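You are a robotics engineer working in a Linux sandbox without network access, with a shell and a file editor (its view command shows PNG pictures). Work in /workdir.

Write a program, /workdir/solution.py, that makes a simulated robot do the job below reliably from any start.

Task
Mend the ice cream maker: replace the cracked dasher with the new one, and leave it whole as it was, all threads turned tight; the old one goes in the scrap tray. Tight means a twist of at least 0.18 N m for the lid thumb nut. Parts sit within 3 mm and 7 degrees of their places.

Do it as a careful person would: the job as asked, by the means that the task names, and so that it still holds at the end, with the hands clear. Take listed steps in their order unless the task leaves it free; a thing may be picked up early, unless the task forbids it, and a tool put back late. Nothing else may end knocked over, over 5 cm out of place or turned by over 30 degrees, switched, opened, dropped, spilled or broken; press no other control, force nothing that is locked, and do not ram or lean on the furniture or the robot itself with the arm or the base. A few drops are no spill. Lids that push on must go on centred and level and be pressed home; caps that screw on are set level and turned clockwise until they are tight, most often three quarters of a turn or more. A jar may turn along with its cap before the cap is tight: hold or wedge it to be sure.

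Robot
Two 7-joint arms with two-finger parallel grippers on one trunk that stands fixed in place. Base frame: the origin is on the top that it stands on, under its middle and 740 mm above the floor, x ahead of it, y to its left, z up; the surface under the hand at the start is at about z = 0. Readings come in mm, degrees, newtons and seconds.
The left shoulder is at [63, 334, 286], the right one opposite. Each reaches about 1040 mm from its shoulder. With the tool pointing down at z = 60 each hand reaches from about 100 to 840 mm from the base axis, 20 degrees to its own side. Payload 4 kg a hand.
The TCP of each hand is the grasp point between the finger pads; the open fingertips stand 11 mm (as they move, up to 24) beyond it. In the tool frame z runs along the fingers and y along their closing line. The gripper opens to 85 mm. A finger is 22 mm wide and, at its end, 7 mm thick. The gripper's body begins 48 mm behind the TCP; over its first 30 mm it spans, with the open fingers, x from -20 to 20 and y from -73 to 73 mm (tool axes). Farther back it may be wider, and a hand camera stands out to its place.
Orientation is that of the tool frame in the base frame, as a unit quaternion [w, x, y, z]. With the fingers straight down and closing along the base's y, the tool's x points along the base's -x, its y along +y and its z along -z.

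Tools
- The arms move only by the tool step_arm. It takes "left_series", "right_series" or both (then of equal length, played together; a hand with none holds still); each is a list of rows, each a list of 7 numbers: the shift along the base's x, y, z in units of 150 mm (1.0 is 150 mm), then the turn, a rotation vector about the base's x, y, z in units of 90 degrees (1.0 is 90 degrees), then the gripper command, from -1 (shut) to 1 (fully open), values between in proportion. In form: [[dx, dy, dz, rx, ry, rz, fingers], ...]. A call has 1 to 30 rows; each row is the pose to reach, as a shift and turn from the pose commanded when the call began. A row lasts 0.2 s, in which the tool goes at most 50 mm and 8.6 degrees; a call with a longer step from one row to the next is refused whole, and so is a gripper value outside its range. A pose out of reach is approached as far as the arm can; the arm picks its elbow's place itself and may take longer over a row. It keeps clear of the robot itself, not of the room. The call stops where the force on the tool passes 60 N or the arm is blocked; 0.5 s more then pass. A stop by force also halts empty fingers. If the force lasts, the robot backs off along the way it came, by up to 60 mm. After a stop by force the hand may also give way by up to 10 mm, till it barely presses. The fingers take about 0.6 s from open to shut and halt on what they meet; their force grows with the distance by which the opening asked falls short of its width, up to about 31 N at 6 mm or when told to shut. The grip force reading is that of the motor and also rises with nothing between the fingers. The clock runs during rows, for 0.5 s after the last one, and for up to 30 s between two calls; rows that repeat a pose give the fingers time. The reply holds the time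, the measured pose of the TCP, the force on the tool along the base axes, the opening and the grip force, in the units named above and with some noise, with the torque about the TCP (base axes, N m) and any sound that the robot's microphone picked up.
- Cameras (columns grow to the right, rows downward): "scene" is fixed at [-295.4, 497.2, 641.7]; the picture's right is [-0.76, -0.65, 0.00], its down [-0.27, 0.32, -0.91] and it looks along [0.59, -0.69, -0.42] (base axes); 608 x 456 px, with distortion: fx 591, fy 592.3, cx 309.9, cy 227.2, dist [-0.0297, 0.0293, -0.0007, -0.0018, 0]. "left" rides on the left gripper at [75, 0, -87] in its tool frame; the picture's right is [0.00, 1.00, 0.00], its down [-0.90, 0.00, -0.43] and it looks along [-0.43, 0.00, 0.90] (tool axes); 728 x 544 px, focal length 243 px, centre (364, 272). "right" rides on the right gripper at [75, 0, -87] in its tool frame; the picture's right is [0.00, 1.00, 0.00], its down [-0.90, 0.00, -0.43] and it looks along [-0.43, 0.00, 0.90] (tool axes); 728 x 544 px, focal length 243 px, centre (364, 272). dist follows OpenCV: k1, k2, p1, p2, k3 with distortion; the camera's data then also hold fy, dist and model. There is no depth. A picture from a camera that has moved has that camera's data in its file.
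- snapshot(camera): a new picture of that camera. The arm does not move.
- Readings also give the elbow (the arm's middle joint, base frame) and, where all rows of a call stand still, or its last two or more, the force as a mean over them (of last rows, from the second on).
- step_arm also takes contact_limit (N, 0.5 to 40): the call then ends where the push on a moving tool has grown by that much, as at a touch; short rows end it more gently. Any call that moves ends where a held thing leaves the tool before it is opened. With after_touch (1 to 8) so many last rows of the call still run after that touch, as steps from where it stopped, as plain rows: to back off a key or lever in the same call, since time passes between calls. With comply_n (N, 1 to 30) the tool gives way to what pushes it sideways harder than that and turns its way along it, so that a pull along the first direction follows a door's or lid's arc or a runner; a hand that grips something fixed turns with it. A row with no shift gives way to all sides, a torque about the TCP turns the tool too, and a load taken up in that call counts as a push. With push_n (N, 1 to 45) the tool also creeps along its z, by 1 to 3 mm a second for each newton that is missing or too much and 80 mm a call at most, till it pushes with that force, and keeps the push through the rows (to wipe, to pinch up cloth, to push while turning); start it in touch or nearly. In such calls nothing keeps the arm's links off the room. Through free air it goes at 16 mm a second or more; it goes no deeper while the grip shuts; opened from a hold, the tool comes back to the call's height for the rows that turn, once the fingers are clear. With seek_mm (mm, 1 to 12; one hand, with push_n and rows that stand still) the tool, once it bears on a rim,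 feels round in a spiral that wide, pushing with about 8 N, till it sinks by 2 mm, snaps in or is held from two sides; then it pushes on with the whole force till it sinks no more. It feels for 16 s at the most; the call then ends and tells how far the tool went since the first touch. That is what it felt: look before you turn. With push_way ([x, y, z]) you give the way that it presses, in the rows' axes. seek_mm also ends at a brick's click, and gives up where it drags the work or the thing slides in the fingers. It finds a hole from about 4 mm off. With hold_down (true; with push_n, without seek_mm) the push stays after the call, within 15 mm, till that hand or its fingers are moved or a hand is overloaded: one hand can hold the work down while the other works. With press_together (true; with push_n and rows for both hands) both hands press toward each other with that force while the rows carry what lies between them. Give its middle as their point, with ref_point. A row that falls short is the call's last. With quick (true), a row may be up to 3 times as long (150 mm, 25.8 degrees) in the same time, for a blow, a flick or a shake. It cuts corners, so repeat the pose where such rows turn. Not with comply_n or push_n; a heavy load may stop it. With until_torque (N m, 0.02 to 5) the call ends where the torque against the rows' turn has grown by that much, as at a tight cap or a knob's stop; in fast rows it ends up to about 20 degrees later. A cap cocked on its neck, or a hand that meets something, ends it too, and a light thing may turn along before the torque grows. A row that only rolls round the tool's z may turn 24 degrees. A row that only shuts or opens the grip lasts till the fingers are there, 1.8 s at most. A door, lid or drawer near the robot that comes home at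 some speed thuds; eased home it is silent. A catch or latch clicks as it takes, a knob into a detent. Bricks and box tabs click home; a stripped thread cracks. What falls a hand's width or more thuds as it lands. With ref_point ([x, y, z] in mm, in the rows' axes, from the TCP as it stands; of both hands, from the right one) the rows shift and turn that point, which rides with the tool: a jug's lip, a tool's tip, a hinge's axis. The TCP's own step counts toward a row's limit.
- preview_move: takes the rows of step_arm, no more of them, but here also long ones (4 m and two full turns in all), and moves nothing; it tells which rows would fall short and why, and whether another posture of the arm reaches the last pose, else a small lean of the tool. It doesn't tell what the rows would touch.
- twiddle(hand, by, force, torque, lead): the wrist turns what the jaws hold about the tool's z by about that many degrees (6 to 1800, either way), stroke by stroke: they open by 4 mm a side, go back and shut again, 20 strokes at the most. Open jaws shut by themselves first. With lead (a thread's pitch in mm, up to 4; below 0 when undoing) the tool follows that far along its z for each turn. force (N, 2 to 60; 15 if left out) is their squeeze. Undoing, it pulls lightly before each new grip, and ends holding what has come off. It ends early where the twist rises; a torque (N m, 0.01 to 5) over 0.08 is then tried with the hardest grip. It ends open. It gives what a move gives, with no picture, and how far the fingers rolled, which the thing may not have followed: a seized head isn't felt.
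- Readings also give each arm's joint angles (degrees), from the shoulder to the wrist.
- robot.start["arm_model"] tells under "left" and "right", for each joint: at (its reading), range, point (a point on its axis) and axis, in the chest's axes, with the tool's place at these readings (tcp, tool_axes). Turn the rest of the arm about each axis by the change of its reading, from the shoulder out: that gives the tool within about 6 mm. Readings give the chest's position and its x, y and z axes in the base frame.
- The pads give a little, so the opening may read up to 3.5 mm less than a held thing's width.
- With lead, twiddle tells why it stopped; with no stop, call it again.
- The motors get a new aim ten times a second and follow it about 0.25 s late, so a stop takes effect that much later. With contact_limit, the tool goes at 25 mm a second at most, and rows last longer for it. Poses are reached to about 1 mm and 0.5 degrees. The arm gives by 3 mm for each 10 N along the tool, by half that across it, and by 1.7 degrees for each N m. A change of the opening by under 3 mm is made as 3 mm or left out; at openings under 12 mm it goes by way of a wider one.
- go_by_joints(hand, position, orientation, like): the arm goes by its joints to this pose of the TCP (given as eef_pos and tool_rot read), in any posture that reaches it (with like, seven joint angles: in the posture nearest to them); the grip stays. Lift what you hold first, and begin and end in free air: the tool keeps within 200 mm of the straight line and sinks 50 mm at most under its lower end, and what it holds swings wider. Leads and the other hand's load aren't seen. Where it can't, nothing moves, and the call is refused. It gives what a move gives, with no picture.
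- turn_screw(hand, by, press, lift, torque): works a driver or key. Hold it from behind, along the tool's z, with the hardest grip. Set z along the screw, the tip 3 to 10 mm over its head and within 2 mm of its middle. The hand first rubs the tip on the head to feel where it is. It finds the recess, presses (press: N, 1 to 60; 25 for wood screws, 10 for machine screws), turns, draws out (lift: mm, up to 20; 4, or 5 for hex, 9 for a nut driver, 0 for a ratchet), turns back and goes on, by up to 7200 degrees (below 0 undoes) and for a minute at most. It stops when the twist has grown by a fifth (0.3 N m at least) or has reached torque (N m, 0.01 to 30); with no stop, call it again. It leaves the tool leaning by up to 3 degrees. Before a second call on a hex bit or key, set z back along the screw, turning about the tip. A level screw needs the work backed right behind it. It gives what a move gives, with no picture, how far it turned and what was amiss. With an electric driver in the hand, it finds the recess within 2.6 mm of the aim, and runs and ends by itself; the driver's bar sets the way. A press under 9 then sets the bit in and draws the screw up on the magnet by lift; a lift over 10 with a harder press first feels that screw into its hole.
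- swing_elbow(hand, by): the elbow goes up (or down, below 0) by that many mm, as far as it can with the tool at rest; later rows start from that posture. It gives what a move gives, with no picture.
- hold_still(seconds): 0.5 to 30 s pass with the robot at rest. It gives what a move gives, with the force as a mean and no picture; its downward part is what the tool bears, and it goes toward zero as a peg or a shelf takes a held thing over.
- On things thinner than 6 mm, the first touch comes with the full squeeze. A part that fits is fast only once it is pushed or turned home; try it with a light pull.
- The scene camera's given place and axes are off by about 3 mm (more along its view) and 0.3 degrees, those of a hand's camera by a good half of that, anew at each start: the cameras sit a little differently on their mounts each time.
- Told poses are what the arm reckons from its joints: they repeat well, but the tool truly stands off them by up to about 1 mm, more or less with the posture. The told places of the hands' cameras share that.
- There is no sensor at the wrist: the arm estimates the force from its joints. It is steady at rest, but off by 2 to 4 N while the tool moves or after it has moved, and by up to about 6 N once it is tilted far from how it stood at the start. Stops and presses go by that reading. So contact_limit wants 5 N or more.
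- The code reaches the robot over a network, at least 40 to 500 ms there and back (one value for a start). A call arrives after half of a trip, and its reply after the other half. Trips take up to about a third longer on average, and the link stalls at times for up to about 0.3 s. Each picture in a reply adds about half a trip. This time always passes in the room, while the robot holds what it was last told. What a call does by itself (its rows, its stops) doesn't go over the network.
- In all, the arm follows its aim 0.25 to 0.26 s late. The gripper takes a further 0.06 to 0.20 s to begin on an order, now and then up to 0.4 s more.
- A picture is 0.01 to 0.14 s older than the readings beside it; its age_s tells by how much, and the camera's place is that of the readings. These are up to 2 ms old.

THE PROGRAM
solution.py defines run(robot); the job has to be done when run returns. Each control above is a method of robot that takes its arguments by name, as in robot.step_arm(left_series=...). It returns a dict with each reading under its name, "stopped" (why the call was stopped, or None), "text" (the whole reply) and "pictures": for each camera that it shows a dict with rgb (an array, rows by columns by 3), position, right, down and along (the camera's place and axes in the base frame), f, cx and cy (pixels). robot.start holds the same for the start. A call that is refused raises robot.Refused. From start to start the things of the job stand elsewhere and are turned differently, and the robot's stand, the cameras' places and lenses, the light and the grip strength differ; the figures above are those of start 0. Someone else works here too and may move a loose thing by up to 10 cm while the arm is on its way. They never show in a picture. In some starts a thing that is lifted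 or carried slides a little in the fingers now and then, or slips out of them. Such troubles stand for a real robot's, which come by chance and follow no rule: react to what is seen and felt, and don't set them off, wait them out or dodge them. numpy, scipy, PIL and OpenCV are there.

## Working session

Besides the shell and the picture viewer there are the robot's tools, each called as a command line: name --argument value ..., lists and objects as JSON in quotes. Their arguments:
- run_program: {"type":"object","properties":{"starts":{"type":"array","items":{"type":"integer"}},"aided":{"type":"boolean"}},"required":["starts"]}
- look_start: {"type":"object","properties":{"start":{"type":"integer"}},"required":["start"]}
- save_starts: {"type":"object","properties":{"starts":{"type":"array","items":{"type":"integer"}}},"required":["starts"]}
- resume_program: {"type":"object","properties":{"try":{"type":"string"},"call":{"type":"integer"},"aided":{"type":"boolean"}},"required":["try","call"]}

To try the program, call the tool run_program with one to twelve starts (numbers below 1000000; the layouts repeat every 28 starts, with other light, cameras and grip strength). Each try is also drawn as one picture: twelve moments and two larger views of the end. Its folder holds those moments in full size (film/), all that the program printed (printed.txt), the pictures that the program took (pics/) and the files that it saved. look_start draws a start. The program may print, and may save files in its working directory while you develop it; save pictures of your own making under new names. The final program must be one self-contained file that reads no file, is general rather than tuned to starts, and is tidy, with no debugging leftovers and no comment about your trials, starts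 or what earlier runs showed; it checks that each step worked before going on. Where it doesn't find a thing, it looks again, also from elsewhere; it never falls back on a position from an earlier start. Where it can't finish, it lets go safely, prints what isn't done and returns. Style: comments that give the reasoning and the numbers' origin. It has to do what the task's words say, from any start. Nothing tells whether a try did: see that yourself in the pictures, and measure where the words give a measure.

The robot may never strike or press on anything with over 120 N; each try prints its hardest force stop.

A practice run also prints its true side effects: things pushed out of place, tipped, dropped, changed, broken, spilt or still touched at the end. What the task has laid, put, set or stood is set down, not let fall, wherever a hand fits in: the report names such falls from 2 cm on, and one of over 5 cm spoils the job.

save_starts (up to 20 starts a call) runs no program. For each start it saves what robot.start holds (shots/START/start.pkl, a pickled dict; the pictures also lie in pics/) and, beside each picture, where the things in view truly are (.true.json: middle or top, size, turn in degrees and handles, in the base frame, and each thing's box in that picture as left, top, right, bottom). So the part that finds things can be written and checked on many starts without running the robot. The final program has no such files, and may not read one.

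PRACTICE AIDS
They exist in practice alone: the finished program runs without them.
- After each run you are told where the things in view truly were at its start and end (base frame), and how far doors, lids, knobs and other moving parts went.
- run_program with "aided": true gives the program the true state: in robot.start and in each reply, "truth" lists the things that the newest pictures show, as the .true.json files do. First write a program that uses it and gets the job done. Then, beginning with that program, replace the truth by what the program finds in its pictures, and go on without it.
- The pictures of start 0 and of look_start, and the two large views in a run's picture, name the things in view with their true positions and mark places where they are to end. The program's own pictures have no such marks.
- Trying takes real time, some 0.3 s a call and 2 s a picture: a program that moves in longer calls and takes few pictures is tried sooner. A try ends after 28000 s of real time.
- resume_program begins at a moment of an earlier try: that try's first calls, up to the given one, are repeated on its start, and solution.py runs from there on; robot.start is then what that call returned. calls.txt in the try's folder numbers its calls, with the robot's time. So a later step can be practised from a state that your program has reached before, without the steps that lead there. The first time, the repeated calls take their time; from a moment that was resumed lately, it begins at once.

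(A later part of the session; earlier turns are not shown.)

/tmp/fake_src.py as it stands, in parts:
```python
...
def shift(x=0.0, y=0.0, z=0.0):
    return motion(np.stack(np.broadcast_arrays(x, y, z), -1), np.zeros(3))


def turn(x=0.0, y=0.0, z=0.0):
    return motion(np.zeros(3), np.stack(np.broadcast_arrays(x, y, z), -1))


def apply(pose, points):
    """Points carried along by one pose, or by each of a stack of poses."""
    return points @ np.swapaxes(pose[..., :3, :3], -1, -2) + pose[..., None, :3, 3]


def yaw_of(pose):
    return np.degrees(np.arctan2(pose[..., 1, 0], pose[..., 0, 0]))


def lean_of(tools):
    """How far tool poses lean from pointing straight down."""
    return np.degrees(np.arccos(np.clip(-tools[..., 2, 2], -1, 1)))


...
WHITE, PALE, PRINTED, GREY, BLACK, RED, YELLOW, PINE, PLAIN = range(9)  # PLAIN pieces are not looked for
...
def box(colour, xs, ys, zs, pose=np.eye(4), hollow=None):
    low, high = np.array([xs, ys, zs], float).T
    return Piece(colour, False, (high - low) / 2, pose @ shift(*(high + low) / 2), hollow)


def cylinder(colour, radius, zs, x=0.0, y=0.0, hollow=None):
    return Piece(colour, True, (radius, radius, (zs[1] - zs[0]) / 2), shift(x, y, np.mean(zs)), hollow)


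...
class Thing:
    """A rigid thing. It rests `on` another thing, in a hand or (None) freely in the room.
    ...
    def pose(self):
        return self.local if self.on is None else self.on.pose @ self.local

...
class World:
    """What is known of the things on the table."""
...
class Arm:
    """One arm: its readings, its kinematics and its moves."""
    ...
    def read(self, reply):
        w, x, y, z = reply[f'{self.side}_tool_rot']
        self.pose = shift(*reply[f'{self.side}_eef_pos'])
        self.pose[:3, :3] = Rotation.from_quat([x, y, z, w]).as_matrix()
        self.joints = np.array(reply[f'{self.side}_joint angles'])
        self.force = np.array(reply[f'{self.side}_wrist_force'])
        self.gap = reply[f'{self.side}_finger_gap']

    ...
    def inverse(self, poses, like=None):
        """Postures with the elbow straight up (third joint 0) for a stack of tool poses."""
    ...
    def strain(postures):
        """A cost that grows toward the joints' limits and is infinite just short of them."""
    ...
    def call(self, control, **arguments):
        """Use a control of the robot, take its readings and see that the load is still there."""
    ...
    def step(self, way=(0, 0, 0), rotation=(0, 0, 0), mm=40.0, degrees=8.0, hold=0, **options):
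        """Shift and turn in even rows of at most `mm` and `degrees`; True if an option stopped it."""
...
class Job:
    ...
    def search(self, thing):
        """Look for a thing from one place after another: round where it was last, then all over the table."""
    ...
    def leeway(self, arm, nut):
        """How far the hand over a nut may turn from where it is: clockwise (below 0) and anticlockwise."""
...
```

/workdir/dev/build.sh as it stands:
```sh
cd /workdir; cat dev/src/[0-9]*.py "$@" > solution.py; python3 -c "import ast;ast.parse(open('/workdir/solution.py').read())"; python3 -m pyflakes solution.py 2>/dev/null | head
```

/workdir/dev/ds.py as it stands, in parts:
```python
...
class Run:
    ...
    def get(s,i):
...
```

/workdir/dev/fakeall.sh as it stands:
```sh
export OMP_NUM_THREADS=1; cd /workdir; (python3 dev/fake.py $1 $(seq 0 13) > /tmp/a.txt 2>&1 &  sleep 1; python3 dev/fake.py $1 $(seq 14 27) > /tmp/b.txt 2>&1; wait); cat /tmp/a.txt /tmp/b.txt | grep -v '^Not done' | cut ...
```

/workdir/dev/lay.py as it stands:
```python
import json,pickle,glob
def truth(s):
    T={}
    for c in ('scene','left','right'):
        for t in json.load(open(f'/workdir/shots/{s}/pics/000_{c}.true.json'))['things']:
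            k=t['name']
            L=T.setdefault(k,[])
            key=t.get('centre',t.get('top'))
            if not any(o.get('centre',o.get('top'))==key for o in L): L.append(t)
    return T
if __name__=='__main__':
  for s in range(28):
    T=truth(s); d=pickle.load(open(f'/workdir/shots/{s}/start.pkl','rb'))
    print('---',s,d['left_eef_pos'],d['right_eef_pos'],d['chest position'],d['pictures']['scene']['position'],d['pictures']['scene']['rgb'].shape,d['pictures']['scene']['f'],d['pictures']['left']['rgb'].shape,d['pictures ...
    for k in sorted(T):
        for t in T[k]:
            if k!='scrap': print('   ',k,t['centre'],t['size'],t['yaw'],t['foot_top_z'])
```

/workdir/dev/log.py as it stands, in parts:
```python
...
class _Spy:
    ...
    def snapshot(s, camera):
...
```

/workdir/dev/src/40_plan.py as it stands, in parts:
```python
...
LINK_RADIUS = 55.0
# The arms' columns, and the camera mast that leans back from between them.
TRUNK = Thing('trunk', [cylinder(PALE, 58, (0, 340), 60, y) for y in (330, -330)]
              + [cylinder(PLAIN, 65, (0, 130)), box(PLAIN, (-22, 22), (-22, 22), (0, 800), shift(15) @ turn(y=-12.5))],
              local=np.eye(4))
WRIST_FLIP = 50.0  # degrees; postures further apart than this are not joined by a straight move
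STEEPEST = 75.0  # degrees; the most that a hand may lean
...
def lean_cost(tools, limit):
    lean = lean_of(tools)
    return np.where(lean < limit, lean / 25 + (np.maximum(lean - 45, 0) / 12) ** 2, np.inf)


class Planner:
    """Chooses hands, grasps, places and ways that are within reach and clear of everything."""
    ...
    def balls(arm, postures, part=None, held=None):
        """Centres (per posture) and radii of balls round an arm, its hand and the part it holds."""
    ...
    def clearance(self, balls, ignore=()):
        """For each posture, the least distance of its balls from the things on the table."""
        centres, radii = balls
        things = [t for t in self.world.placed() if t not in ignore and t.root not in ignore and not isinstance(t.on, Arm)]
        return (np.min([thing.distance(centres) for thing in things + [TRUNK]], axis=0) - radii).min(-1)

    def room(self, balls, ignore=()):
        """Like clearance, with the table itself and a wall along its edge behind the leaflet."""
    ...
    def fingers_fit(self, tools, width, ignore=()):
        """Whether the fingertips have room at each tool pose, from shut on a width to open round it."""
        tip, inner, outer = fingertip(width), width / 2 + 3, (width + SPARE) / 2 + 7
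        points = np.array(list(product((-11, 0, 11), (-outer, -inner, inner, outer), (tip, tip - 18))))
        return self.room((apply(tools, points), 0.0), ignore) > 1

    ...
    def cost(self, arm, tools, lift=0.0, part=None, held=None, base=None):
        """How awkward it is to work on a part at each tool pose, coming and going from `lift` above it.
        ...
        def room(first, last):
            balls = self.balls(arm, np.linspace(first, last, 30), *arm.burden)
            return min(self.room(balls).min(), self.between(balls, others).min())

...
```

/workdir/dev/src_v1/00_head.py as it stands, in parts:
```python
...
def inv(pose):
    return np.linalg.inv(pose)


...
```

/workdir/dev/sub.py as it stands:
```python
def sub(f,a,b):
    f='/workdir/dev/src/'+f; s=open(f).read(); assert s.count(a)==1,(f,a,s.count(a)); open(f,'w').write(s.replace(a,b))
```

```bash
cd /workdir/dev; cat fake.py | head -70; cat > /tmp/t.py <<'P'
exec(open('/workdir/dev/ds.py').read())
r=Run('019_start11'); i=[k for k,l in enumerate(r.looks) if 'cracked' in l['step']][0]; w,v,a=r.get(i); arms=list(r.arms.values()); pl=Planner(w,arms); pl.last=a
part=w.old; arm=arms[1]
skew, end, face = np.array(list(product(range(-36, 37, 12), (0, 180), (90, -90)))).T
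lying = shift(z=9) @ turn(z=end + skew) @ turn(y=81) @ turn(z=face)
corners = apply(lying, part.corners)[..., :2]
places=shift(*-(corners.min(1) + corners.max(1)).T / 2) @ lying
for gi,g in enumerate(part.grasps):
    grips,own=pl.grips(part,g); tk=pl.cost(arm,part.pose@grips,part.lift,part)
    for grip,t in zip(grips,tk):
        tools=w.tray.pose@places@grip; ok=np.isfinite(lean_cost(tools,75)+arm.strain(arm.inverse(tools))+arm.strain(arm.inverse(shift(z=60)@tools)))
        if ok.any() and np.isfinite(t):
            tl=tools[ok]; b=pl.balls(arm,arm.inverse(tl))
            print(gi,'lean %.0f take %.1f'%(lean_of(part.pose@grip),t),skew[ok],'room',pl.room((b[0][:,2:],b[1][2:]),[part]).round(),'part',pl.clearance((apply(tl@inv(grip),part.points),4.),[part,w.tray]).round(),'fing',pl.fingers_fit(shift(z=3)@tl,10,[part])*1,pl.cost(arm,tl,60,part,inv(grip),w.tray).round(1))
P
python3 /tmp/t.py
```

```text
"""kinematic stand-in for the robot, to try the planner on all layouts"""
import sys,pickle,time,glob; sys.path.insert(0,'/workdir/dev')
from lay import truth
src=''.join(open(f).read() for f in sorted(glob.glob('/workdir/dev/src/[0-9]*.py')))
open('/tmp/fake_src.py','w').write(src); exec(compile(src,'/tmp/fake_src.py','exec'))
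from kin import Kin
np.set_printoptions(suppress=True,precision=1,linewidth=200)
class Fake:
    class Refused(Exception): pass
    def __init__(s,n):
        s.start=pickle.load(open(f'/workdir/shots/{n}/start.pkl','rb')); s.K={h:Kin(s.start,h) for h in('left','right')}
        s.q={h:s.K[h].q0.copy() for h in s.K}; s.gap={h:85. for h in s.K}; s.t=0; s.warn=[]
    def reply(s,text='',stopped=None):
        r={'text':text,'stopped':stopped,'clock':s.t}
        for h in s.K:
            p,R,J,P=s.K[h].fk(s.q[h]); q=Rotation.from_matrix(R).as_quat()
            r.update({h+'_eef_pos':p,h+'_tool_rot':[q[3],*q[:3]],h+'_joint angles':s.q[h].copy(),h+'_wrist_force':[0,0,0],h+'_torque':[0,0,0],h+'_finger_gap':s.gap[h]})
        return r
    def ik(s,h,p1,R1):
        for k in range(8):
            p,R,J,P=s.K[h].fk(s.q[h]); J[:3]/=1000; e=np.r_[(p1-p)/1000,Rotation.from_matrix(R1@R.T).as_rotvec()]
            if abs(e).max()<1e-4: break
            s.q[h]+=np.degrees(J.T@np.linalg.solve(J@J.T+1e-5*np.eye(6),e))*(.5 if k==0 else 1)
        r=s.K[h].rng; bad=(s.q[h]<r[:,0])|(s.q[h]>r[:,1])
        if bad.any() or abs(e).max()>2e-3:
            w=f'LIMIT {s.step} {h} j{np.flatnonzero(bad)+1}'
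            if w not in s.warn: s.warn.append(w)
    def step_arm(s,left_series=None,right_series=None,**o):
        h='left' if left_series else 'right'; rows=np.array(left_series or right_series); assert len(rows)<=30,len(rows)
        p0,R0=s.K[h].fk(s.q[h])[:2]; arm=s.job.arms[h=='right']; stop=None
        for r in rows:
            d=r[:3]*150
            if arm.load is not None and 'contact_limit' in o:
                P=arm.load.pose; w=s.job.world; seat=w.tub.pose@arm.load.seat
                floor=seat[2,3]+3*(arm.load in w.nuts) if np.linalg.norm((P-seat)[:2,3])<20 else P[2,3]-apply(P,arm.load.corners)[:,2].min()
                if P[2,3]+d[2]<floor: d[2]=floor-P[2,3]; stop='touch'
            s.ik(h,p0+d,Rotation.from_rotvec(r[3:6]*90,degrees=True).as_matrix()@R0); s.t+=.2
            if stop: break
        s.t+=.8; g=(rows[-1,6]+1)*42.5; s.gap[h]=g if g>1 else s.part.width
        return s.reply(stopped=stop)
    def go_by_joints(s,hand,position,orientation,like):
        s.t+=1+abs(s.q[hand]-like).max()/50; s.q[hand]=np.array(like); s.ik(hand,np.array(position),Rotation.from_quat([*orientation[1:],orientation[0]]).as_matrix()); return s.reply()
    def twiddle(s,hand,**k): s.t+=18; s.gap[hand]=40; return s.reply('rose to the torque')
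class Eyes(Eyes):
    def follow(s,*a,**k): return True
    def look(s,arm,reply=None):
        if reply: s.v=super().look(arm,reply)
        return s.v
    def find(s,thing,views,*a,**k): return s.robot.lay[s.world.bases.index(thing)]
def layout(n,rng=None):
    T=truth(n); L=[]
    for k in('ice cream leaflet','ice cream tub','new dasher','scrap'):
        t=T[k][0]; L.append(shift(*t.get('centre',t.get('top'))[:2])@turn(z=t['yaw']))
    if rng is not None:
        W=World()
        while True:
            M=[shift(*rng.uniform(-40,40,2))@l@turn(z=rng.uniform(-20,20)) for l in L]
            for b,m in zip(W.bases,M): b.local=m
            if min(a.distance(apply(b.pose,b.points)).min() for a in W.bases+[TRUNK] for b in W.bases if a is not b)>25: return M
    return L
def trial(n,rng=None):
    r=Fake(n); r.lay=layout(n,rng); j=r.job=Job(r); log=[]; t0=time.time()
    att=j.attempt
    def attempt(name,step,*a):
        r.step=name; r.part=a[0] if a else getattr(r,"part",None)
        try: step(*a); return True
        except Trouble as t: log.append(f'\n    FAIL {name}: {t} {[(l[:2,3].round(),round(yaw_of(l))) for l in r.lay]}'); return False
    j.attempt=attempt; car=j.planner.carry
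    def carry(part,*a):
        p=car(part,*a); log.append('%s%d'%(p[0].side[0].upper(),round(lean_of(part.pose@p[1]))) if p else '-'); return p
0 lean 10 take 1.2 [-12 -12   0   0  12  12  24  24  36  36] room [-41. -81. -41. -53. -41. -73. -41. -41. -41. -49.] part [113. 100. 113. 100. 111. 101. 108. 107. 105. 115.] fing [1 1 1 1 1 1 1 1 0 0] [inf inf inf inf inf inf inf inf inf inf]
0 lean 20 take 1.5 [-12   0  12  12  24  24  36  36] room [-64. -62.  -7. -63.  -6. -22.  -7. -11.] part [100. 100. 111. 101. 108. 107. 105. 115.] fing [1 1 1 1 1 1 1 1] [inf inf inf inf inf inf inf inf]
0 lean 10 take 1.0 [-12   0  12  12  24  24  36  36] room [-81. -53. -16. -74. -15. -23. -12. -49.] part [100. 100. 111. 101. 108. 107. 105. 115.] fing [1 1 1 1 1 1 0 0] [inf inf inf inf inf inf inf inf]
0 lean 10 take 0.2 [-12 -12   0   0  12  12  24  24  36  36] room [-41. -81. -41. -53. -41. -73. -41. -41. -41. -49.] part [113. 100. 113. 100. 111. 101. 108. 107. 105. 115.] fing [1 1 1 1 1 1 1 1 0 0] [inf inf inf inf inf inf inf inf inf inf]
0 lean 20 take 1.1 [-24 -12 -12   0   0  12  12  24  24  36  36] room [-18. -18. -64. -18. -62. -21. -63. -23. -21. -18. -17.] part [118. 113. 100. 113. 100. 111. 101. 108. 107. 105. 115.] fing [1 1 1 1 1 1 1 1 1 1 1] [inf inf inf inf inf inf inf inf inf inf inf]
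0 lean 50 take 0.7 [-12   0  12  24  24  36  36] room [-3. -5.  5.  7.  7.  6.  7.] part [100. 100. 101. 108. 107. 105. 115.] fing [1 1 1 1 1 0 0] [inf inf inf inf inf 6.1 inf]
0 lean 40 take 0.3 [-12   0  12  24  24  36  36] room [-27. -29.  -4.   4.   4.   2.   3.] part [100. 100. 101. 108. 107. 105. 115.] fing [1 1 1 1 1 0 0] [inf inf inf inf inf inf inf]
0 lean 30 take 0.1 [-12   0  12  12  24  24  36  36] room [-38. -42.  -2. -33.  -1.  -8.  -2.  -2.] part [100. 100. 111. 101. 108. 107. 105. 115.] fing [1 1 1 1 1 1 1 1] [inf inf inf inf inf inf inf inf]
0 lean 20 take 0.1 [-12   0  12  12  24  24  36  36] room [-64. -62.  -7. -63.  -6. -22.  -7. -11.] part [100. 100. 111. 101. 108. 107. 105. 115.] fing [1 1 1 1 1 1 1 1] [inf inf inf inf inf inf inf inf]
0 lean 10 take 0.1 [-12   0  12  12  24  24  36  36] room [-81. -53. -16. -74. -15. -23. -12. -49.] part [100. 100. 111. 101. 108. 107. 105. 115.] fing [1 1 1 1 1 1 0 0] [inf inf inf inf inf inf inf inf]
1 lean 10 take 0.4 [-12   0   0  12  12  24  24  36  36] room [-67. -43. -54. -43. -74. -43. -43. -43. -43.] part [100. 113. 100. 111. 101. 108. 107. 105. 115.] fing [1 1 1 1 1 1 1 1 1] [inf inf inf inf inf inf inf inf inf]
1 lean 20 take 0.8 [-12   0   0  12  12  24  24  36  36] room [-22. -22. -73. -23. -69. -23. -55. -23. -22.] part [113. 113. 100. 111. 101. 108. 107. 105. 115.] fing [1 1 1 1 1 1 1 1 1] [inf inf inf inf inf inf inf inf inf]
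1 lean 30 take 1.3 [-36 -24 -12   0   0  12  12  24  24  36  36] room [ -2.  -5. -18. -11. -48. -11. -49. -18. -48. -18. -20.] part [121. 118. 113. 113. 100. 111. 101. 108. 107. 105. 115.] fing [0 0 0 0 0 0 0 0 0 0 0] [inf inf inf inf inf inf inf inf inf inf inf]
1 lean 60 take 4.5 [-36 -24 -12   0  12  24  24  36  36] room [  4.  -5. -18.  -9.   0.  -9. -13. -16. -14.] part [121. 118. 113. 113. 111. 108. 107. 105. 115.] fing [0 0 0 0 0 0 0 0 0] [inf inf inf inf inf inf inf inf inf]
1 lean 70 take 4.5 [-36 -24 -12   0  12  24  36  36] room [  3.  -6. -17. -10.   5.  -4. -13. -11.] part [121. 118. 113. 113. 111. 108. 105. 115.] fing [1 1 1 1 1 1 0 0] [inf inf inf inf inf inf inf inf]
1 lean 70 take 1.8 [-36 -24 -12   0  12  24  36  36] room [  3.  -6. -17. -10.   5.  -4. -13. -11.] part [121. 118. 113. 113. 111. 108. 105. 115.] fing [1 1 1 1 1 1 0 0] [inf inf inf inf inf inf inf inf]
1 lean 60 take 1.3 [-36 -24 -12   0  12  24  24  36  36] room [  4.  -5. -18.  -9.   0.  -9. -13. -16. -15.] part [121. 118. 113. 113. 111. 108. 107. 105. 115.] fing [0 0 0 0 0 0 0 0 0] [inf inf inf inf inf inf inf inf inf]
1 lean 50 take 0.9 [-36 -24 -12   0  12  24  24  36  36] room [  6.  -5. -20.  -8.  -4. -12. -27. -19. -18.] part [121. 118. 113. 113. 111. 108. 107. 105. 115.] fing [0 0 0 0 0 0 0 0 0] [inf inf inf inf inf inf inf inf inf]
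1 lean 40 take 0.5 [-36 -24 -12   0  12  12  24  24  36  36] room [  7.  -5. -20.  -6.  -8. -47. -15. -27. -20. -20.] part [121. 118. 113. 113. 111. 101. 108. 107. 105. 115.] fing [0 0 0 0 0 0 0 0 0 0] [2.5 inf inf inf inf inf inf inf inf inf]
1 lean 30 take 0.2 [-36 -24 -12   0   0  12  12  24  24  36  36] room [  3.  -5. -18. -11. -48. -11. -49. -18. -48. -18. -20.] part [121. 118. 113. 113. 100. 111. 101. 108. 107. 105. 115.] fing [0 0 0 0 0 0 0 0 0 0 0] [inf inf inf inf inf inf inf inf inf inf inf]
1 lean 20 take 0.2 [-12   0   0  12  12  24  24  36  36] room [-20. -11. -73. -14. -68. -19. -55. -17. -18.] part [113. 113. 100. 111. 101. 108. 107. 105. 115.] fing [1 1 1 1 1 1 1 1 1] [inf inf inf inf inf inf inf inf inf]
1 lean 10 take 0.2 [-12   0   0  12  12  24  24  36  36] room [-67.  -9. -54. -15. -73. -22. -40. -17. -26.] part [100. 113. 100. 111. 101. 108. 107. 105. 115.] fing [1 1 1 1 1 1 1 1 1] [inf inf inf inf inf inf inf inf inf]
1 lean 10 take 0.9 [-12   0   0  12  12  24  24  36  36] room [-67. -43. -54. -43. -74. -43. -43. -43. -43.] part [100. 113. 100. 111. 101. 108. 107. 105. 115.] fing [1 1 1 1 1 1 1 1 1] [inf inf inf inf inf inf inf inf inf]
1 lean 20 take 1.1 [-12   0   0  12  12  24  24  36  36] room [-22. -22. -73. -23. -69. -23. -55. -23. -22.] part [113. 113. 100. 111. 101. 108. 107. 105. 115.] fing [1 1 1 1 1 1 1 1 1] [inf inf inf inf inf inf inf inf inf]
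1 lean 30 take 1.2 [-36 -24 -12   0   0  12  12  24  24  36  36] room [ -2.  -5. -18. -11. -48. -11. -49. -18. -48. -18. -20.] part [121. 118. 113. 113. 100. 111. 101. 108. 107. 105. 115.] fing [0 0 0 0 0 0 0 0 0 0 0] [inf inf inf inf inf inf inf inf inf inf inf]
1 lean 70 take 1.6 [-36 -24 -12   0  12  24  36  36] room [  3.  -6. -17. -10.   5.  -4. -13. -11.] part [121. 118. 113. 113. 111. 108. 105. 115.] fing [1 1 1 1 1 1 0 0] [inf inf inf inf inf inf inf inf]
1 lean 60 take 1.5 [-36 -24 -12   0  12  24  24  36  36] room [  4.  -5. -18.  -9.   0.  -9. -13. -16. -15.] part [121. 118. 113. 113. 111. 108. 107. 105. 115.] fing [0 0 0 0 0 0 0 0 0] [inf inf inf inf inf inf inf inf inf]
1 lean 50 take 1.3 [-36 -24 -12   0  12  24  24  36  36] room [  6.  -5. -20.  -8.  -4. -12. -27. -19. -18.] part [121. 118. 113. 113. 111. 108. 107. 105. 115.] fing [0 0 0 0 0 0 0 0 0] [inf inf inf inf inf inf inf inf inf]
1 lean 40 take 1.0 [-36 -24 -12   0  12  12  24  24  36  36] room [  7.  -5. -20.  -6.  -8. -47. -15. -27. -20. -20.] part [121. 118. 113. 113. 111. 101. 108. 107. 105. 115.] fing [0 0 0 0 0 0 0 0 0 0] [2.5 inf inf inf inf inf inf inf inf inf]
1 lean 30 take 0.8 [-36 -24 -12   0   0  12  12  24  24  36  36] room [  3.  -5. -18. -11. -48. -11. -49. -18. -48. -18. -20.] part [121. 118. 113. 113. 100. 111. 101. 108. 107. 105. 115.] fing [0 0 0 0 0 0 0 0 0 0 0] [inf inf inf inf inf inf inf inf inf inf inf]
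1 lean 20 take 0.7 [-12   0   0  12  12  24  24  36  36] room [-20. -11. -73. -14. -68. -19. -55. -17. -18.] part [113. 113. 100. 111. 101. 108. 107. 105. 115.] fing [1 1 1 1 1 1 1 1 1] [inf inf inf inf inf inf inf inf inf]
1 lean 10 take 0.6 [-12   0   0  12  12  24  24  36  36] room [-67.  -9. -54. -15. -73. -22. -40. -17. -26.] part [100. 113. 100. 111. 101. 108. 107. 105. 115.] fing [1 1 1 1 1 1 1 1 1] [inf inf inf inf inf inf inf inf inf]
1 lean 10 take 0.1 [-24 -12 -12   0   0  12  12  24  24  36  36] room [-49. -43. -66. -43. -59. -43. -57. -43. -43. -43. -43.] part [103. 113. 100. 113. 100. 111. 101. 108. 107. 105. 115.] fing [1 1 1 1 1 1 1 1 1 0 0] [inf inf inf inf inf inf inf inf inf inf inf]
1 lean 20 take 1.1 [-36 -24 -24 -12 -12   0   0  12  12  24  24  36  36] room [-22. -22. -63. -22. -65. -23. -73. -23. -38. -23. -22. -23. -53.] part [121. 118. 103. 113. 100. 113. 100. 111. 101. 108. 107. 105. 115.] fing [1 1 1 1 1 1 1 1 1 1 1 0 0] [inf inf inf inf inf inf inf inf inf inf inf inf inf]
1 lean 40 take 0.4 [-24 -12 -12   0   0  12  12  24  24  36  36] room [-46.  -8. -28.  -7. -13. -19. -19.  -3.  -4.   7.  -3.] part [103. 113. 100. 113. 100. 111. 101. 108. 107. 105. 115.] fing [0 0 0 0 0 0 0 0 0 0 0] [inf inf inf inf inf inf inf inf inf 4.8 inf]
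1 lean 30 take 0.0 [-24 -12 -12   0   0  12  12  24  24  36  36] room [-49. -11. -49. -11. -46. -16. -16.  -3.  -4.   3. -30.] part [103. 113. 100. 113. 100. 111. 101. 108. 107. 105. 115.] fing [0 0 0 0 0 0 0 0 0 0 0] [inf inf inf inf inf inf inf inf inf inf inf]
1 lean 20 take 0.0 [-24 -12   0   0  12  12  24  24  36  36] room [-63. -65. -11. -73. -18. -38.  -3.  -9. -13. -53.] part [103. 100. 113. 100. 111. 101. 108. 107. 105. 115.] fing [1 1 1 1 1 1 1 1 0 0] [inf inf inf inf inf inf inf inf inf inf]
1 lean 10 take 0.0 [-24 -12   0   0  12  12  24  24  36  36] room [-48. -67.  -9. -59. -22. -57. -12. -10.  -8. -41.] part [103. 100. 113. 100. 111. 101. 108. 107. 105. 115.] fing [1 1 1 1 1 1 1 1 0 0] [inf inf inf inf inf inf inf inf inf inf]
2 lean 10 take 1.7 [-12 -12   0   0  12  12  24  24  36  36] room [-43. -74. -43. -69. -43. -66. -43. -43. -43. -43.] part [113. 100. 113. 100. 111. 101. 108. 107. 105. 115.] fing [1 1 1 1 1 1 1 1 1 1] [inf inf inf inf inf inf inf inf inf inf]
2 lean 20 take 2.3 [-12   0  12  12  24  24  36  36] room [-62. -67.  -9. -58.  -7. -19.  -4.  -4.] part [100. 100. 111. 101. 108. 107. 105. 115.] fing [1 1 1 1 1 1 1 1] [inf inf inf inf inf inf inf inf]
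2 lean 10 take 1.6 [-12   0   0  12  12  24  24  36  36] room [-73.  -8. -69. -14. -67. -13. -22.  -9. -41.] part [100. 113. 100. 111. 101. 108. 107. 105. 115.] fing [1 1 1 1 1 1 1 1 1] [inf inf inf inf inf inf inf inf inf]
2 lean 10 take 0.8 [-12 -12   0   0  12  12  24  24  36  36] room [-43. -74. -43. -69. -43. -66. -43. -43. -43. -43.] part [113. 100. 113. 100. 111. 101. 108. 107. 105. 115.] fing [1 1 1 1 1 1 1 1 1 1] [inf inf inf inf inf inf inf inf inf inf]
2 lean 20 take 1.9 [-36 -24 -12 -12   0   0  12  12  24  24  36  36] room [-20. -20. -20. -63. -20. -67. -20. -57. -20. -20. -20. -20.] part [121. 118. 113. 100. 113. 100. 111. 101. 108. 107. 105. 115.] fing [1 1 1 1 1 1 1 1 1 1 1 1] [inf inf inf inf inf inf inf inf inf inf inf inf]
2 lean 50 take 1.7 [-12   0  12  12  24  24  36  36] room [2. 1. 3. 3. 3. 3. 5. 5.] part [100. 100. 111. 101. 108. 107. 105. 115.] fing [1 1 1 1 1 1 1 1] [inf inf inf inf inf inf inf inf]
2 lean 40 take 1.1 [-12   0  12  12  24  24  36  36] room [-27. -29.  -0.  -4.   0.  -0.   3.   3.] part [100. 100. 111. 101. 108. 107. 105. 115.] fing [1 1 1 1 1 1 1 1] [inf inf inf inf inf inf inf inf]
2 lean 30 take 0.8 [-12   0  12  12  24  24  36  36] room [-46. -51.  -4. -29.  -3.  -4.   1.   1.] part [100. 100. 111. 101. 108. 107. 105. 115.] fing [1 1 1 1 1 1 1 1] [inf inf inf inf inf inf inf inf]
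2 lean 20 take 0.7 [-12   0  12  12  24  24  36  36] room [-62. -67.  -9. -58.  -7. -19.  -4.  -4.] part [100. 100. 111. 101. 108. 107. 105. 115.] fing [1 1 1 1 1 1 1 1] [inf inf inf inf inf inf inf inf]
2 lean 10 take 0.6 [-12   0   0  12  12  24  24  36  36] room [-73.  -8. -69. -14. -67. -13. -22.  -9. -41.] part [100. 113. 100. 111. 101. 108. 107. 105. 115.] fing [1 1 1 1 1 1 1 1 1] [inf inf inf inf inf inf inf inf inf]
```

```bash
cd /workdir/dev; python3 - <<'P'
from sub import sub
sub('40_plan.py',"""# The arms' columns, and the camera mast that leans back from between them.
TRUNK = Thing('trunk', [cylinder(PALE, 58, (0, 340), 60, y) for y in (330, -330)]
              + [cylinder(PLAIN, 65, (0, 130)), box(PLAIN, (-22, 22), (-22, 22), (0, 800), shift(15) @ turn(y=-12.5))],
              local=np.eye(4))
""","""# The arms' columns with their shoulders, and the camera mast that leans back from between them.
COLUMNS = [cylinder(PALE, radius, (low, 340), 60, y) for radius, low in ((48, 0), (62, 230)) for y in (330, -330)]
MAST = [cylinder(PLAIN, 65, (0, 130)), box(PLAIN, (-22, 22), (-22, 22), (0, 800), shift(15) @ turn(y=-12.5))]
TRUNK = Thing('trunk', COLUMNS + MAST, local=np.eye(4))
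""")
sub('50_job.py',"""        skew, end, face = np.array(list(product(range(-36, 37, 12), (0, 180), (90, -90)))).T
        lying = shift(z=9) @ turn(z=end + skew) @ turn(y=81) @ turn(z=face)
        corners = apply(lying, part.corners)[..., :2]
        goal = self.world.tray, shift(*-(corners.min(1) + corners.max(1)).T / 2) @ lying, np.abs(skew) / 20
""","""        along, skew, end, face = np.array(list(product((-10, 0, 10), range(-30, 31, 10), (0, 180), (90, -90)))).T
        lying = shift(z=9) @ turn(z=end + skew) @ turn(y=81) @ turn(z=face)
        corners = apply(lying, part.corners)[..., :2]
        places = shift(along) @ shift(*-(corners.min(1) + corners.max(1)).T / 2) @ lying
        goal = self.world.tray, places, np.abs(along) / 10 + np.abs(skew) / 20
""")
P
cat > /tmp/t.py <<'P'
exec(open('/workdir/dev/ds.py').read())
w=World()
for sk in (0,10,20,30,36,45):
    c=apply(shift(z=9) @ turn(z=sk) @ turn(y=81) @ turn(z=90),w.old.corners)[:,:2]; print(sk,np.array([93.5,63.5])-np.ptp(c,axis=0)/2)
P
python3 /tmp/t.py; tail -22 fake.py
```

```text
0 [19.01 15.7 ]
10 [19.4  10.25]
20 [21.59  6.42]
30 [22.49  4.33]
36 [24.07  3.26]
45 [27.85 -2.15]
        try: step(*a); return True
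        except Trouble as t: log.append(f'\n    FAIL {name}: {t} {[(l[:2,3].round(),round(yaw_of(l))) for l in r.lay]}'); return False
    j.attempt=attempt; car=j.planner.carry
    def carry(part,*a):
        p=car(part,*a); log.append('%s%d'%(p[0].side[0].upper(),round(lean_of(part.pose@p[1]))) if p else '-'); return p
    j.planner.carry=carry
    ro=j.planner.route
    def route(arm,target):
        try: return ro(arm,target)
        except Trouble:
            P=j.planner; o=P.other(arm); ob=P.balls(o,o.joints[None]); load=(arm.load,arm.load.local) if arm.load else ()
            for tag,q in(('from',arm.joints[None]),('to',arm.inverse(target[None]))):
                b=P.balls(arm,q,*load)
                log.append('\n      %s q%s p%s other %.0f (at %s) '%(tag,q[0].round(),arm.forward(q)[0][0,:3,3].round(),P.between(b,ob).min(),o.pose[:3,3].round())+'room %.0f'%P.room(b)[0]+str({t.name:(round((t.distance(b[0])-b[1]).min()),int((t.distance(b[0])-b[1]).argmin())) for t in j.world.placed()+[TRUNK] if t is not arm.load and (t.distance(b[0])-b[1]).min()<25}))
            raise
    j.planner.route=route
    j.holds=lambda arm: 'screw' in r.step
    j.run(); print(n,'sim %d cpu %d'%(r.t,time.time()-t0),*log,r.warn,flush=True)
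if __name__=='__main__':
    a=sys.argv[1:]; rng=None
    if a and a[0][0]=='r': rng=np.random.default_rng(int(a.pop(0)[1:]))
    for n in map(int,a) if a else range(28): trial(n,rng)
```

```bash
cd /workdir/dev; for a in "" r1 r2; do echo "== $a"; bash fakeall.sh $a | grep -E "FAIL|LIMIT| - |from|to q|Error"; done
```

```text
== 
12 sim 43 cpu 2 R0 - - - 
    FAIL take off the first thumb nut: neither hand can lay the first thumb nut aside [(array([ 588., -205.]), -82), (array([ 283., -307.]), -159), (array([ 144., -518.]), -88), (array([278., -69.]), -97)] []
24 sim 42 cpu 3 R0 - - - 
    FAIL take off the first thumb nut: neither hand can lay the first thumb nut aside [(array([ 550., -192.]), -91), (array([ 230., -176.]), -136), (array([ 321., -424.]), -116), (array([304., 129.]), -126)] []
== r1
12 sim 43 cpu 1 R0 - - - 
    FAIL take off the first thumb nut: neither hand can lay the first thumb nut aside [(array([ 608., -210.]), -94), (array([ 315., -346.]), -167), (array([ 184., -537.]), -74), (array([286., -45.]), -92)] []
15 sim 44 cpu 3 R0 - - - 
    FAIL take off the first thumb nut: neither hand can lay the first thumb nut aside [(array([ 619., -193.]), -85), (array([ 242., -196.]), -156), (array([ 366., -432.]), -52), (array([503., 188.]), -59)] []
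24 sim 42 cpu 3 R0 - - - 
    FAIL take off the first thumb nut: neither hand can lay the first thumb nut aside [(array([ 557., -165.]), -82), (array([ 219., -180.]), -141), (array([ 290., -448.]), -125), (array([289., 114.]), -123)] []
== r2
12 sim 43 cpu 2 R0 - - - 
    FAIL take off the first thumb nut: neither hand can lay the first thumb nut aside [(array([ 619., -168.]), -95), (array([ 255., -312.]), -155), (array([ 183., -481.]), -68), (array([258., -61.]), -100)] []
```

```bash
cd /workdir/dev; python3 - <<'P'
from sub import sub
sub('40_plan.py',"""# The arms' columns with their shoulders, and the camera mast that leans back from between them.
COLUMNS = [cylinder(PALE, radius, (low, 340), 60, y) for radius, low in ((48, 0), (62, 230)) for y in (330, -330)]
""","""# The arms' columns, and the camera mast that leans back from between them.
COLUMNS = [cylinder(PALE, 50, (0, 340), 60, y) for y in (330, -330)]
""")
s=open('fake.py').read()
s=s.replace("    j.holds=lambda","    lw=j.leeway; sw={}\n    def leeway(arm,nut):\n        x=lw(arm,nut); sw[nut.name[0]+r.step[0]]=int(x[1]-x[0]); return x\n    j.leeway=leeway\n    j.holds=lambda").replace("*log,r.warn","*log,list(sw.values()),r.warn")
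open('fake.py','w').write(s)
P
bash fakeall.sh;  for a in r1 r2; do echo "== $a"; bash fakeall.sh $a | grep -E "FAIL|LIMIT| - |from|to q|Error"; done
```

```text
0 sim 523 cpu 9 R0 R0 R0 R0 R40 R10 R0 R0 R0 R0 [320, 320, 320, 320] []
1 sim 534 cpu 11 L0 L0 L0 R0 L40 R0 R0 L0 L0 L0 [320, 320, 320, 320] []
2 sim 535 cpu 10 R0 L0 R0 L0 R50 R10 L0 L0 R0 R0 [320, 320, 320, 320] []
3 sim 535 cpu 9 R0 R0 L0 R0 R50 R10 R0 R0 L0 R0 [320, 320, 320, 320] []
4 sim 533 cpu 11 L0 L0 L0 R0 R50 R0 R0 L10 L0 L0 [320, 320, 320, 320] []
5 sim 522 cpu 12 R0 R0 R0 R0 R50 R0 R0 R0 R0 R0 [320, 320, 320, 320] []
6 sim 565 cpu 10 R0 L0 R0 R0 R50 R10 R0 L0 R0 R0 [210, 320, 210, 320] []
7 sim 523 cpu 10 L0 L0 L0 L0 R40 L0 L0 L0 L0 L0 [320, 320, 320, 320] []
8 sim 534 cpu 12 R0 R0 L0 R0 L40 R0 R0 R0 L0 R0 [320, 320, 320, 320] []
9 sim 537 cpu 11 R0 R0 L0 L0 L40 R10 L0 R0 L0 R0 [320, 320, 320, 320] []
10 sim 514 cpu 7 R0 R0 R0 R10 L40 R0 R10 R0 R0 R0 [320, 320, 320, 320] []
11 sim 525 cpu 11 R0 R0 R0 R0 R40 R10 R0 R0 R0 R0 [320, 320, 320, 320] []
12 sim 559 cpu 9 R0 L0 R0 R0 L60 R0 R0 L10 R0 R0 [210, 320, 210, 320] []
13 sim 533 cpu 9 R0 L0 R0 R0 R50 R10 R0 L0 R0 R0 [320, 320, 320, 320] []
14 sim 526 cpu 11 R0 R0 R0 R0 R40 R0 R0 R0 R0 R0 [320, 320, 320, 320] []
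15 sim 560 cpu 11 R0 L0 L0 R0 R60 R0 R0 L0 L0 R0 [180, 320, 180, 320] []
16 sim 528 cpu 9 R0 R0 R0 R0 L40 R10 R0 R0 R0 R0 [320, 320, 320, 320] []
17 sim 522 cpu 10 R0 R0 R0 R0 R60 R0 R0 R0 R0 R0 [320, 320, 320, 320] []
18 sim 556 cpu 13 R0 L0 R0 R0 R50 R0 R0 L0 R0 R0 [220, 320, 220, 320] []
19 sim 521 cpu 10 R0 R0 R0 R0 R40 R0 R0 R0 R0 R0 [320, 320, 320, 320] []
20 sim 520 cpu 10 L0 L0 L0 L0 L50 L0 L0 L0 L0 L0 [320, 320, 320, 320] []
21 sim 520 cpu 10 L0 L0 L0 L0 L50 L0 L0 L0 L0 L0 [320, 320, 320, 320] []
22 sim 593 cpu 14 R0 L0 R0 R0 R40 R10 R0 L0 R0 R0 [160, 320, 160, 320] []
23 sim 534 cpu 10 R0 L0 L0 L0 R50 R0 L0 L0 L0 R0 [320, 320, 320, 320] []
24 sim 567 cpu 12 R0 L0 L0 L0 R50 R0 L0 L10 L0 R0 [170, 320, 170, 320] []
25 sim 558 cpu 13 R0 R0 L0 L0 R50 R10 L0 R0 L0 R0 [320, 320, 320, 320] []
26 sim 530 cpu 10 R0 R0 R0 R0 R40 R20 R0 R0 R0 R0 [320, 320, 320, 320] []
27 sim 514 cpu 8 R0 R0 R0 R0 R40 R0 R0 R0 R0 R0 [320, 320, 320, 320] []
== r1
12 sim 43 cpu 2 R0 - - - 
    FAIL take off the first thumb nut: neither hand can lay the first thumb nut aside [(array([ 608., -210.]), -94), (array([ 315., -346.]), -167), (array([ 184., -537.]), -74), (array([286., -45.]), -92)] [] []
24 sim 42 cpu 2 R0 - - - 
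    FAIL take off the first thumb nut: neither hand can lay the first thumb nut aside [(array([ 557., -165.]), -82), (array([ 219., -180.]), -141), (array([ 290., -448.]), -125), (array([289., 114.]), -123)] [] []
== r2
12 sim 43 cpu 2 R0 - - - 
    FAIL take off the first thumb nut: neither hand can lay the first thumb nut aside [(array([ 619., -168.]), -95), (array([ 255., -312.]), -155), (array([ 183., -481.]), -68), (array([258., -61.]), -100)] [] []
```

```bash
cd /workdir; python3 -c "
import pickle;s=pickle.load(open('shots/0/start.pkl','rb'));print(s['arm_model']['left']['range'])"; bash dev/build.sh dev/log.py
```

```text
[[-175.0, 175.0], [-126.0, 126.0], [-175.0, 175.0], [2.0, 145.0], [-175.0, 175.0], [-117.0, 117.0], [-175.0, 175.0]]
```

run_program --starts '[24]' --aided true

```text
start 24: the program ran to its end; ended at 716 s after 311 calls; force stops 0; side effects: none; picture: runs/029_start24/film.png
truly, at the start (base frame, mm): ice cream tub middle [230.0, -176.0, 68.0], turned -136.0 degrees; new dasher middle [321.0, -424.0, 82.0], turned -116.0 degrees; ice cream lid middle [230.0, -176.0, 134.0], turned -136.0 degrees; ice cream crank middle [214.0, -192.0, 176.0], turned -136.0 degrees; lid thumb nut middle [293.0, -115.0, 132.0], turned -136.0 degrees; lid thumb nut middle [167.0, -237.0, 132.0], turned -136.0 degrees; cracked dasher middle [230.0, -176.0, 94.0], turned -136.0 degrees; scrap top [304.0, 129.0, 4.0], turned -126.0 degrees; ice cream leaflet middle [550.0, -192.0, 133.0], turned -91.0 degrees; dasher holder middle [321.0, -424.0, 11.0], turned -116.0 degrees; scrap tray middle [304.0, 129.0, 15.0], turned -126.0 degrees
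truly, at the end (base frame, mm): ice cream tub middle [230.0, -177.0, 68.0], turned -136.0 degrees; new dasher middle [230.0, -177.0, 94.0], turned -136.0 degrees; ice cream lid middle [230.0, -178.0, 134.0], turned -136.0 degrees; ice cream crank middle [214.0, -193.0, 176.0], turned -136.0 degrees; lid thumb nut middle [293.0, -116.0, 132.0], turned 119.0 degrees; lid thumb nut middle [166.0, -238.0, 132.0], turned -102.0 degrees; cracked dasher middle [304.0, 130.0, 9.0], turned -36.0 degrees; ice cream leaflet middle [550.0, -192.0, 133.0], turned -91.0 degrees; dasher holder middle [321.0, -424.0, 11.0], turned -116.0 degrees; scrap tray middle [304.0, 129.0, 15.0], turned -126.0 degrees
t 715.6
```

```bash
cd /workdir/dev; cat > nuts.py <<'P'
import sys,pickle,glob,re,numpy as np
for d in sorted(sum([glob.glob('/workdir/runs/'+p) for p in sys.argv[1:]],[])):
    L=pickle.load(open(d+'/looks.pkl','rb')); log=open(d+'/log.txt').read().split('\n'); o=[]
    for nm in('first','second'):
        B=[l for l in L if nm in l['step'] and 'screw' in l['step'] and 'insert' in l['where']]
        if not B or not B[-1]['truth']: continue
        p=B[-1]['arms'][B[-1]['camera']][0][:2,3]
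        def get(l):
            c=[t for t in l['truth'] if t['name']=='lid thumb nut' and np.linalg.norm(np.array(t['centre'][:2])-p)<25]; tub=[t for t in l['truth'] if t['name']=='ice cream tub']
            return (c[0]['yaw']-tub[0]['yaw']) if c and tub else None
        f=[x for x in map(get,L[::-1]) if x is not None][0]
        o.append((get(B[-1])-f+180)%360-180+1080)
    s=[]
    for i,l in enumerate(log):
        if 'rose to' in l:
            tz=[float(re.search(r'tz (\S+)',x)[1]) for x in log[i:i+4]]; y=[float(re.findall(r'\[(.*?)\]',x)[1].split()[2]) for x in log[i:i+4]]
            s.append('tz %+.2f %+.2f %+.2f yaw %.1f %.1f%s'%(tz[1]-tz[0],tz[2]-tz[0],tz[3]-tz[0],(y[2]-y[0]+180)%360-180,(y[3]-y[0]+180)%360-180,' STOP' if 'stopped' in log[i+2] else '     '))
    print(d[14:].ljust(12),o,' | '.join(s))
P
python3 nuts.py '02[679]*'
```

```text
026_start48  [1100.0, 1104.0] tz +0.08 +0.36 -0.05 yaw -5.5 -6.2      | tz +0.11 -0.15 +0.13 yaw -2.3 -1.6 STOP
027_start16  [1088.0, 1105.0] tz -0.02 +0.15 +0.11 yaw -5.7 -5.7      | tz +0.21 -0.13 +0.04 yaw -2.8 -2.2 STOP
027_start19  [1103.0, 1107.0] tz -0.02 +0.37 -0.01 yaw -5.3 -5.9      | tz +0.05 -0.07 +0.13 yaw -4.3 -3.8 STOP
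027_start21  [1103.0, 1107.0] tz +0.17 +0.43 +0.04 yaw -5.1 -5.7      | tz -0.04 -0.29 +0.03 yaw -4.2 -3.6 STOP
027_start23  [1115.0, 1109.0] tz +0.00 -0.31 +0.01 yaw -1.2 -0.6 STOP | tz +0.08 -0.22 -0.09 yaw -4.9 -4.4 STOP
027_start24  [] 
027_start25  [1099.0, 1094.0] tz -0.19 +0.30 -0.05 yaw -5.5 -6.1      | tz -0.25 +0.18 -0.07 yaw -5.7 -6.3     
027_start26  [1106.0, 1096.0] tz -0.21 +0.23 -0.15 yaw -5.4 -6.2      | tz +0.19 -0.01 +0.27 yaw -4.2 -4.1 STOP
027_start27  [1100.0, 1114.0] tz -0.15 +0.30 -0.07 yaw -4.9 -5.8      | tz -0.10 -0.19 +0.09 yaw -1.6 -0.9 STOP
029_start24  [1102.0, 1101.0] tz -0.02 +0.25 +0.04 yaw -5.6 -6.2      | tz +0.05 -0.01 -0.18 yaw -5.0 -5.7     
```

```bash
cd /workdir; grep -n "rose to" runs/027_start16/log.txt runs/027_start25/log.txt | cut -c1-120; cat > dev/ramp.py <<'P'

def run(robot):
    arms = [Arm(robot, 'left'), Arm(robot, 'right')]; arm = min(arms, key=lambda a: a.pose[2, 3]); arm.opening = 40
    def yaw():
        t = robot.snapshot(camera=arm.side)['truth']; t = t['things'] if isinstance(t, dict) else t
        c = [x for x in t if x['name'] == 'lid thumb nut' and norm(np.array(x['centre'][:2]) - arm.pose[:2, 3]) < 25]
        return c[0]['yaw'], c[0]['centre'][2], [x['yaw'] for x in t if x['name'] == 'ice cream tub']
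    print('start', yaw())
    for k in range(4):
        r = arm.call(robot.twiddle, hand=arm.side, by=20, lead=1, torque=0.3, force=30)
        print([l for l in r['text'].split('\n') if 'rolled' in l or 'stopped' in l], yaw(), round(yaw_of(arm.pose), 1))
P
bash dev/build.sh dev/ramp.py
```

```text
runs/027_start16/log.txt:326:267 625.0 r tighten<screw_on<step2 [ 254.7 -224.   150.1] [  -0.1   -0.3 -150.3] f [0.5 1.2
runs/027_start16/log.txt:371:308 721.5 r tighten<screw_on<step2 [224.9 -50.1 150. ] [  -0.1    0.  -145.6] f [-0.3  1.  
runs/027_start25/log.txt:283:228 538.8 r tighten<screw_on<step2 [ 312.1 -220.2  150.1] [   0.3   -0.  -170.1] f [-1.   1
runs/027_start25/log.txt:333:274 648.1 l tighten<screw_on<step2 [ 141.7 -172.3  149.9] [-0.   0.2 85.2] f [ 0.4 -0.4 -0.
```

resume_program --try "027_start16" --call 270 --aided true

```text
start 16: the program ran to its end; ended at 679 s after 9 calls; force stops 0; side effects: none; picture: runs/030_start16/film.png
truly, at the start (base frame, mm): ice cream tub middle [240.0, -137.0, 68.0], turned -80.0 degrees; new dasher middle [241.0, -328.0, 82.0], turned -107.0 degrees; ice cream lid middle [240.0, -137.0, 134.0], turned -80.0 degrees; ice cream crank middle [244.0, -159.0, 176.0], turned -80.0 degrees; lid thumb nut middle [225.0, -50.0, 132.0], turned -80.0 degrees; lid thumb nut middle [255.0, -223.0, 132.0], turned -80.0 degrees; cracked dasher middle [240.0, -137.0, 94.0], turned -80.0 degrees; scrap top [465.0, 196.0, 4.0], turned -107.0 degrees; ice cream leaflet middle [531.0, -175.0, 133.0], turned -72.0 degrees; dasher holder middle [241.0, -328.0, 11.0], turned -107.0 degrees; scrap tray middle [465.0, 196.0, 15.0], turned -107.0 degrees
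truly, at the end (base frame, mm): ice cream tub middle [240.0, -137.0, 68.0], turned -80.0 degrees; new dasher middle [240.0, -137.0, 94.0], turned -80.0 degrees; ice cream lid middle [240.0, -137.0, 134.0], turned -80.0 degrees; ice cream crank middle [234.0, 44.0, 23.0], turned -135.0 degrees; lid thumb nut middle [370.0, -270.0, 11.0], turned -180.0 degrees; lid thumb nut middle [255.0, -224.0, 131.0], turned -137.0 degrees; cracked dasher middle [463.0, 191.0, 9.0], turned -17.0 degrees; scrap top [465.0, 196.0, 4.0], turned -107.0 degrees; dasher holder middle [241.0, -328.0, 11.0], turned -107.0 degrees; ice cream leaflet middle [531.0, -175.0, 133.0], turned -72.0 degrees
start (-127.0, 131.0, [-80.0])
['fingers rolled: 1.0', 'stopped: the twist at the wrist rose to the torque asked for'] (-130.0, 131.0, [-80.0]) 5.8
['fingers rolled: 1.0', 'stopped: the twist at the wrist rose to the torque asked for'] (-136.0, 131.0, [-80.0]) -2.3
['fingers rolled: 1.0', 'stopped: the twist at the wrist rose to the torque asked for'] (-137.0, 131.0, [-80.0]) -5.7
['fingers rolled: 1.0', 'stopped: the twist at the wrist rose to the torque asked for'] (-137.0, 131.0, [-80.0]) -6.0
```

resume_program --try "027_start25" --call 274 --aided true

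```text
start 25: the program ran to its end; ended at 686 s after 9 calls; force stops 0; side effects: none; picture: runs/031_start25/film.png
truly, at the start (base frame, mm): ice cream tub middle [228.0, -197.0, 68.0], turned -15.0 degrees; new dasher middle [211.0, -415.0, 82.0], turned -76.0 degrees; ice cream lid middle [228.0, -197.0, 134.0], turned -15.0 degrees; ice cream crank middle [250.0, -203.0, 176.0], turned -15.0 degrees; lid thumb nut middle [143.0, -173.0, 132.0], turned -15.0 degrees; lid thumb nut middle [313.0, -220.0, 132.0], turned -15.0 degrees; cracked dasher middle [228.0, -197.0, 94.0], turned -15.0 degrees; scrap top [241.0, 42.0, 4.0], turned -101.0 degrees; ice cream leaflet middle [482.0, -200.0, 133.0], turned -86.0 degrees; dasher holder middle [211.0, -415.0, 11.0], turned -76.0 degrees
truly, at the end (base frame, mm): ice cream tub middle [227.0, -197.0, 68.0], turned -16.0 degrees; new dasher middle [227.0, -196.0, 94.0], turned -16.0 degrees; ice cream lid middle [226.0, -196.0, 134.0], turned -16.0 degrees; ice cream crank middle [424.0, -510.0, 23.0], turned 0.0 degrees; lid thumb nut middle [142.0, -173.0, 131.0], turned -56.0 degrees; lid thumb nut middle [372.0, -190.0, 14.0], turned 83.0 degrees; cracked dasher middle [230.0, 44.0, 9.0], turned -35.0 degrees; scrap top [241.0, 42.0, 4.0], turned -101.0 degrees; scrap tray middle [241.0, 42.0, 15.0], turned -101.0 degrees; dasher holder middle [211.0, -415.0, 11.0], turned -76.0 degrees; ice cream leaflet middle [482.0, -200.0, 133.0], turned -86.0 degrees
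start (-38.0, 132.0, [-16.0])
['fingers rolled: 1.0', 'stopped: the twist at the wrist rose to the torque asked for'] (-46.0, 131.0, [-16.0]) -95.7
['fingers rolled: 1.0', 'stopped: the twist at the wrist rose to the torque asked for'] (-53.0, 131.0, [-16.0]) -98.2
['fingers rolled: 0.0', 'stopped: the twist at the wrist rose to the torque asked for'] (-55.0, 131.0, [-16.0]) -101.2
['fingers rolled: 0.0', 'stopped: the twist at the wrist rose to the torque asked for'] (-56.0, 131.0, [-16.0]) -102.7
```

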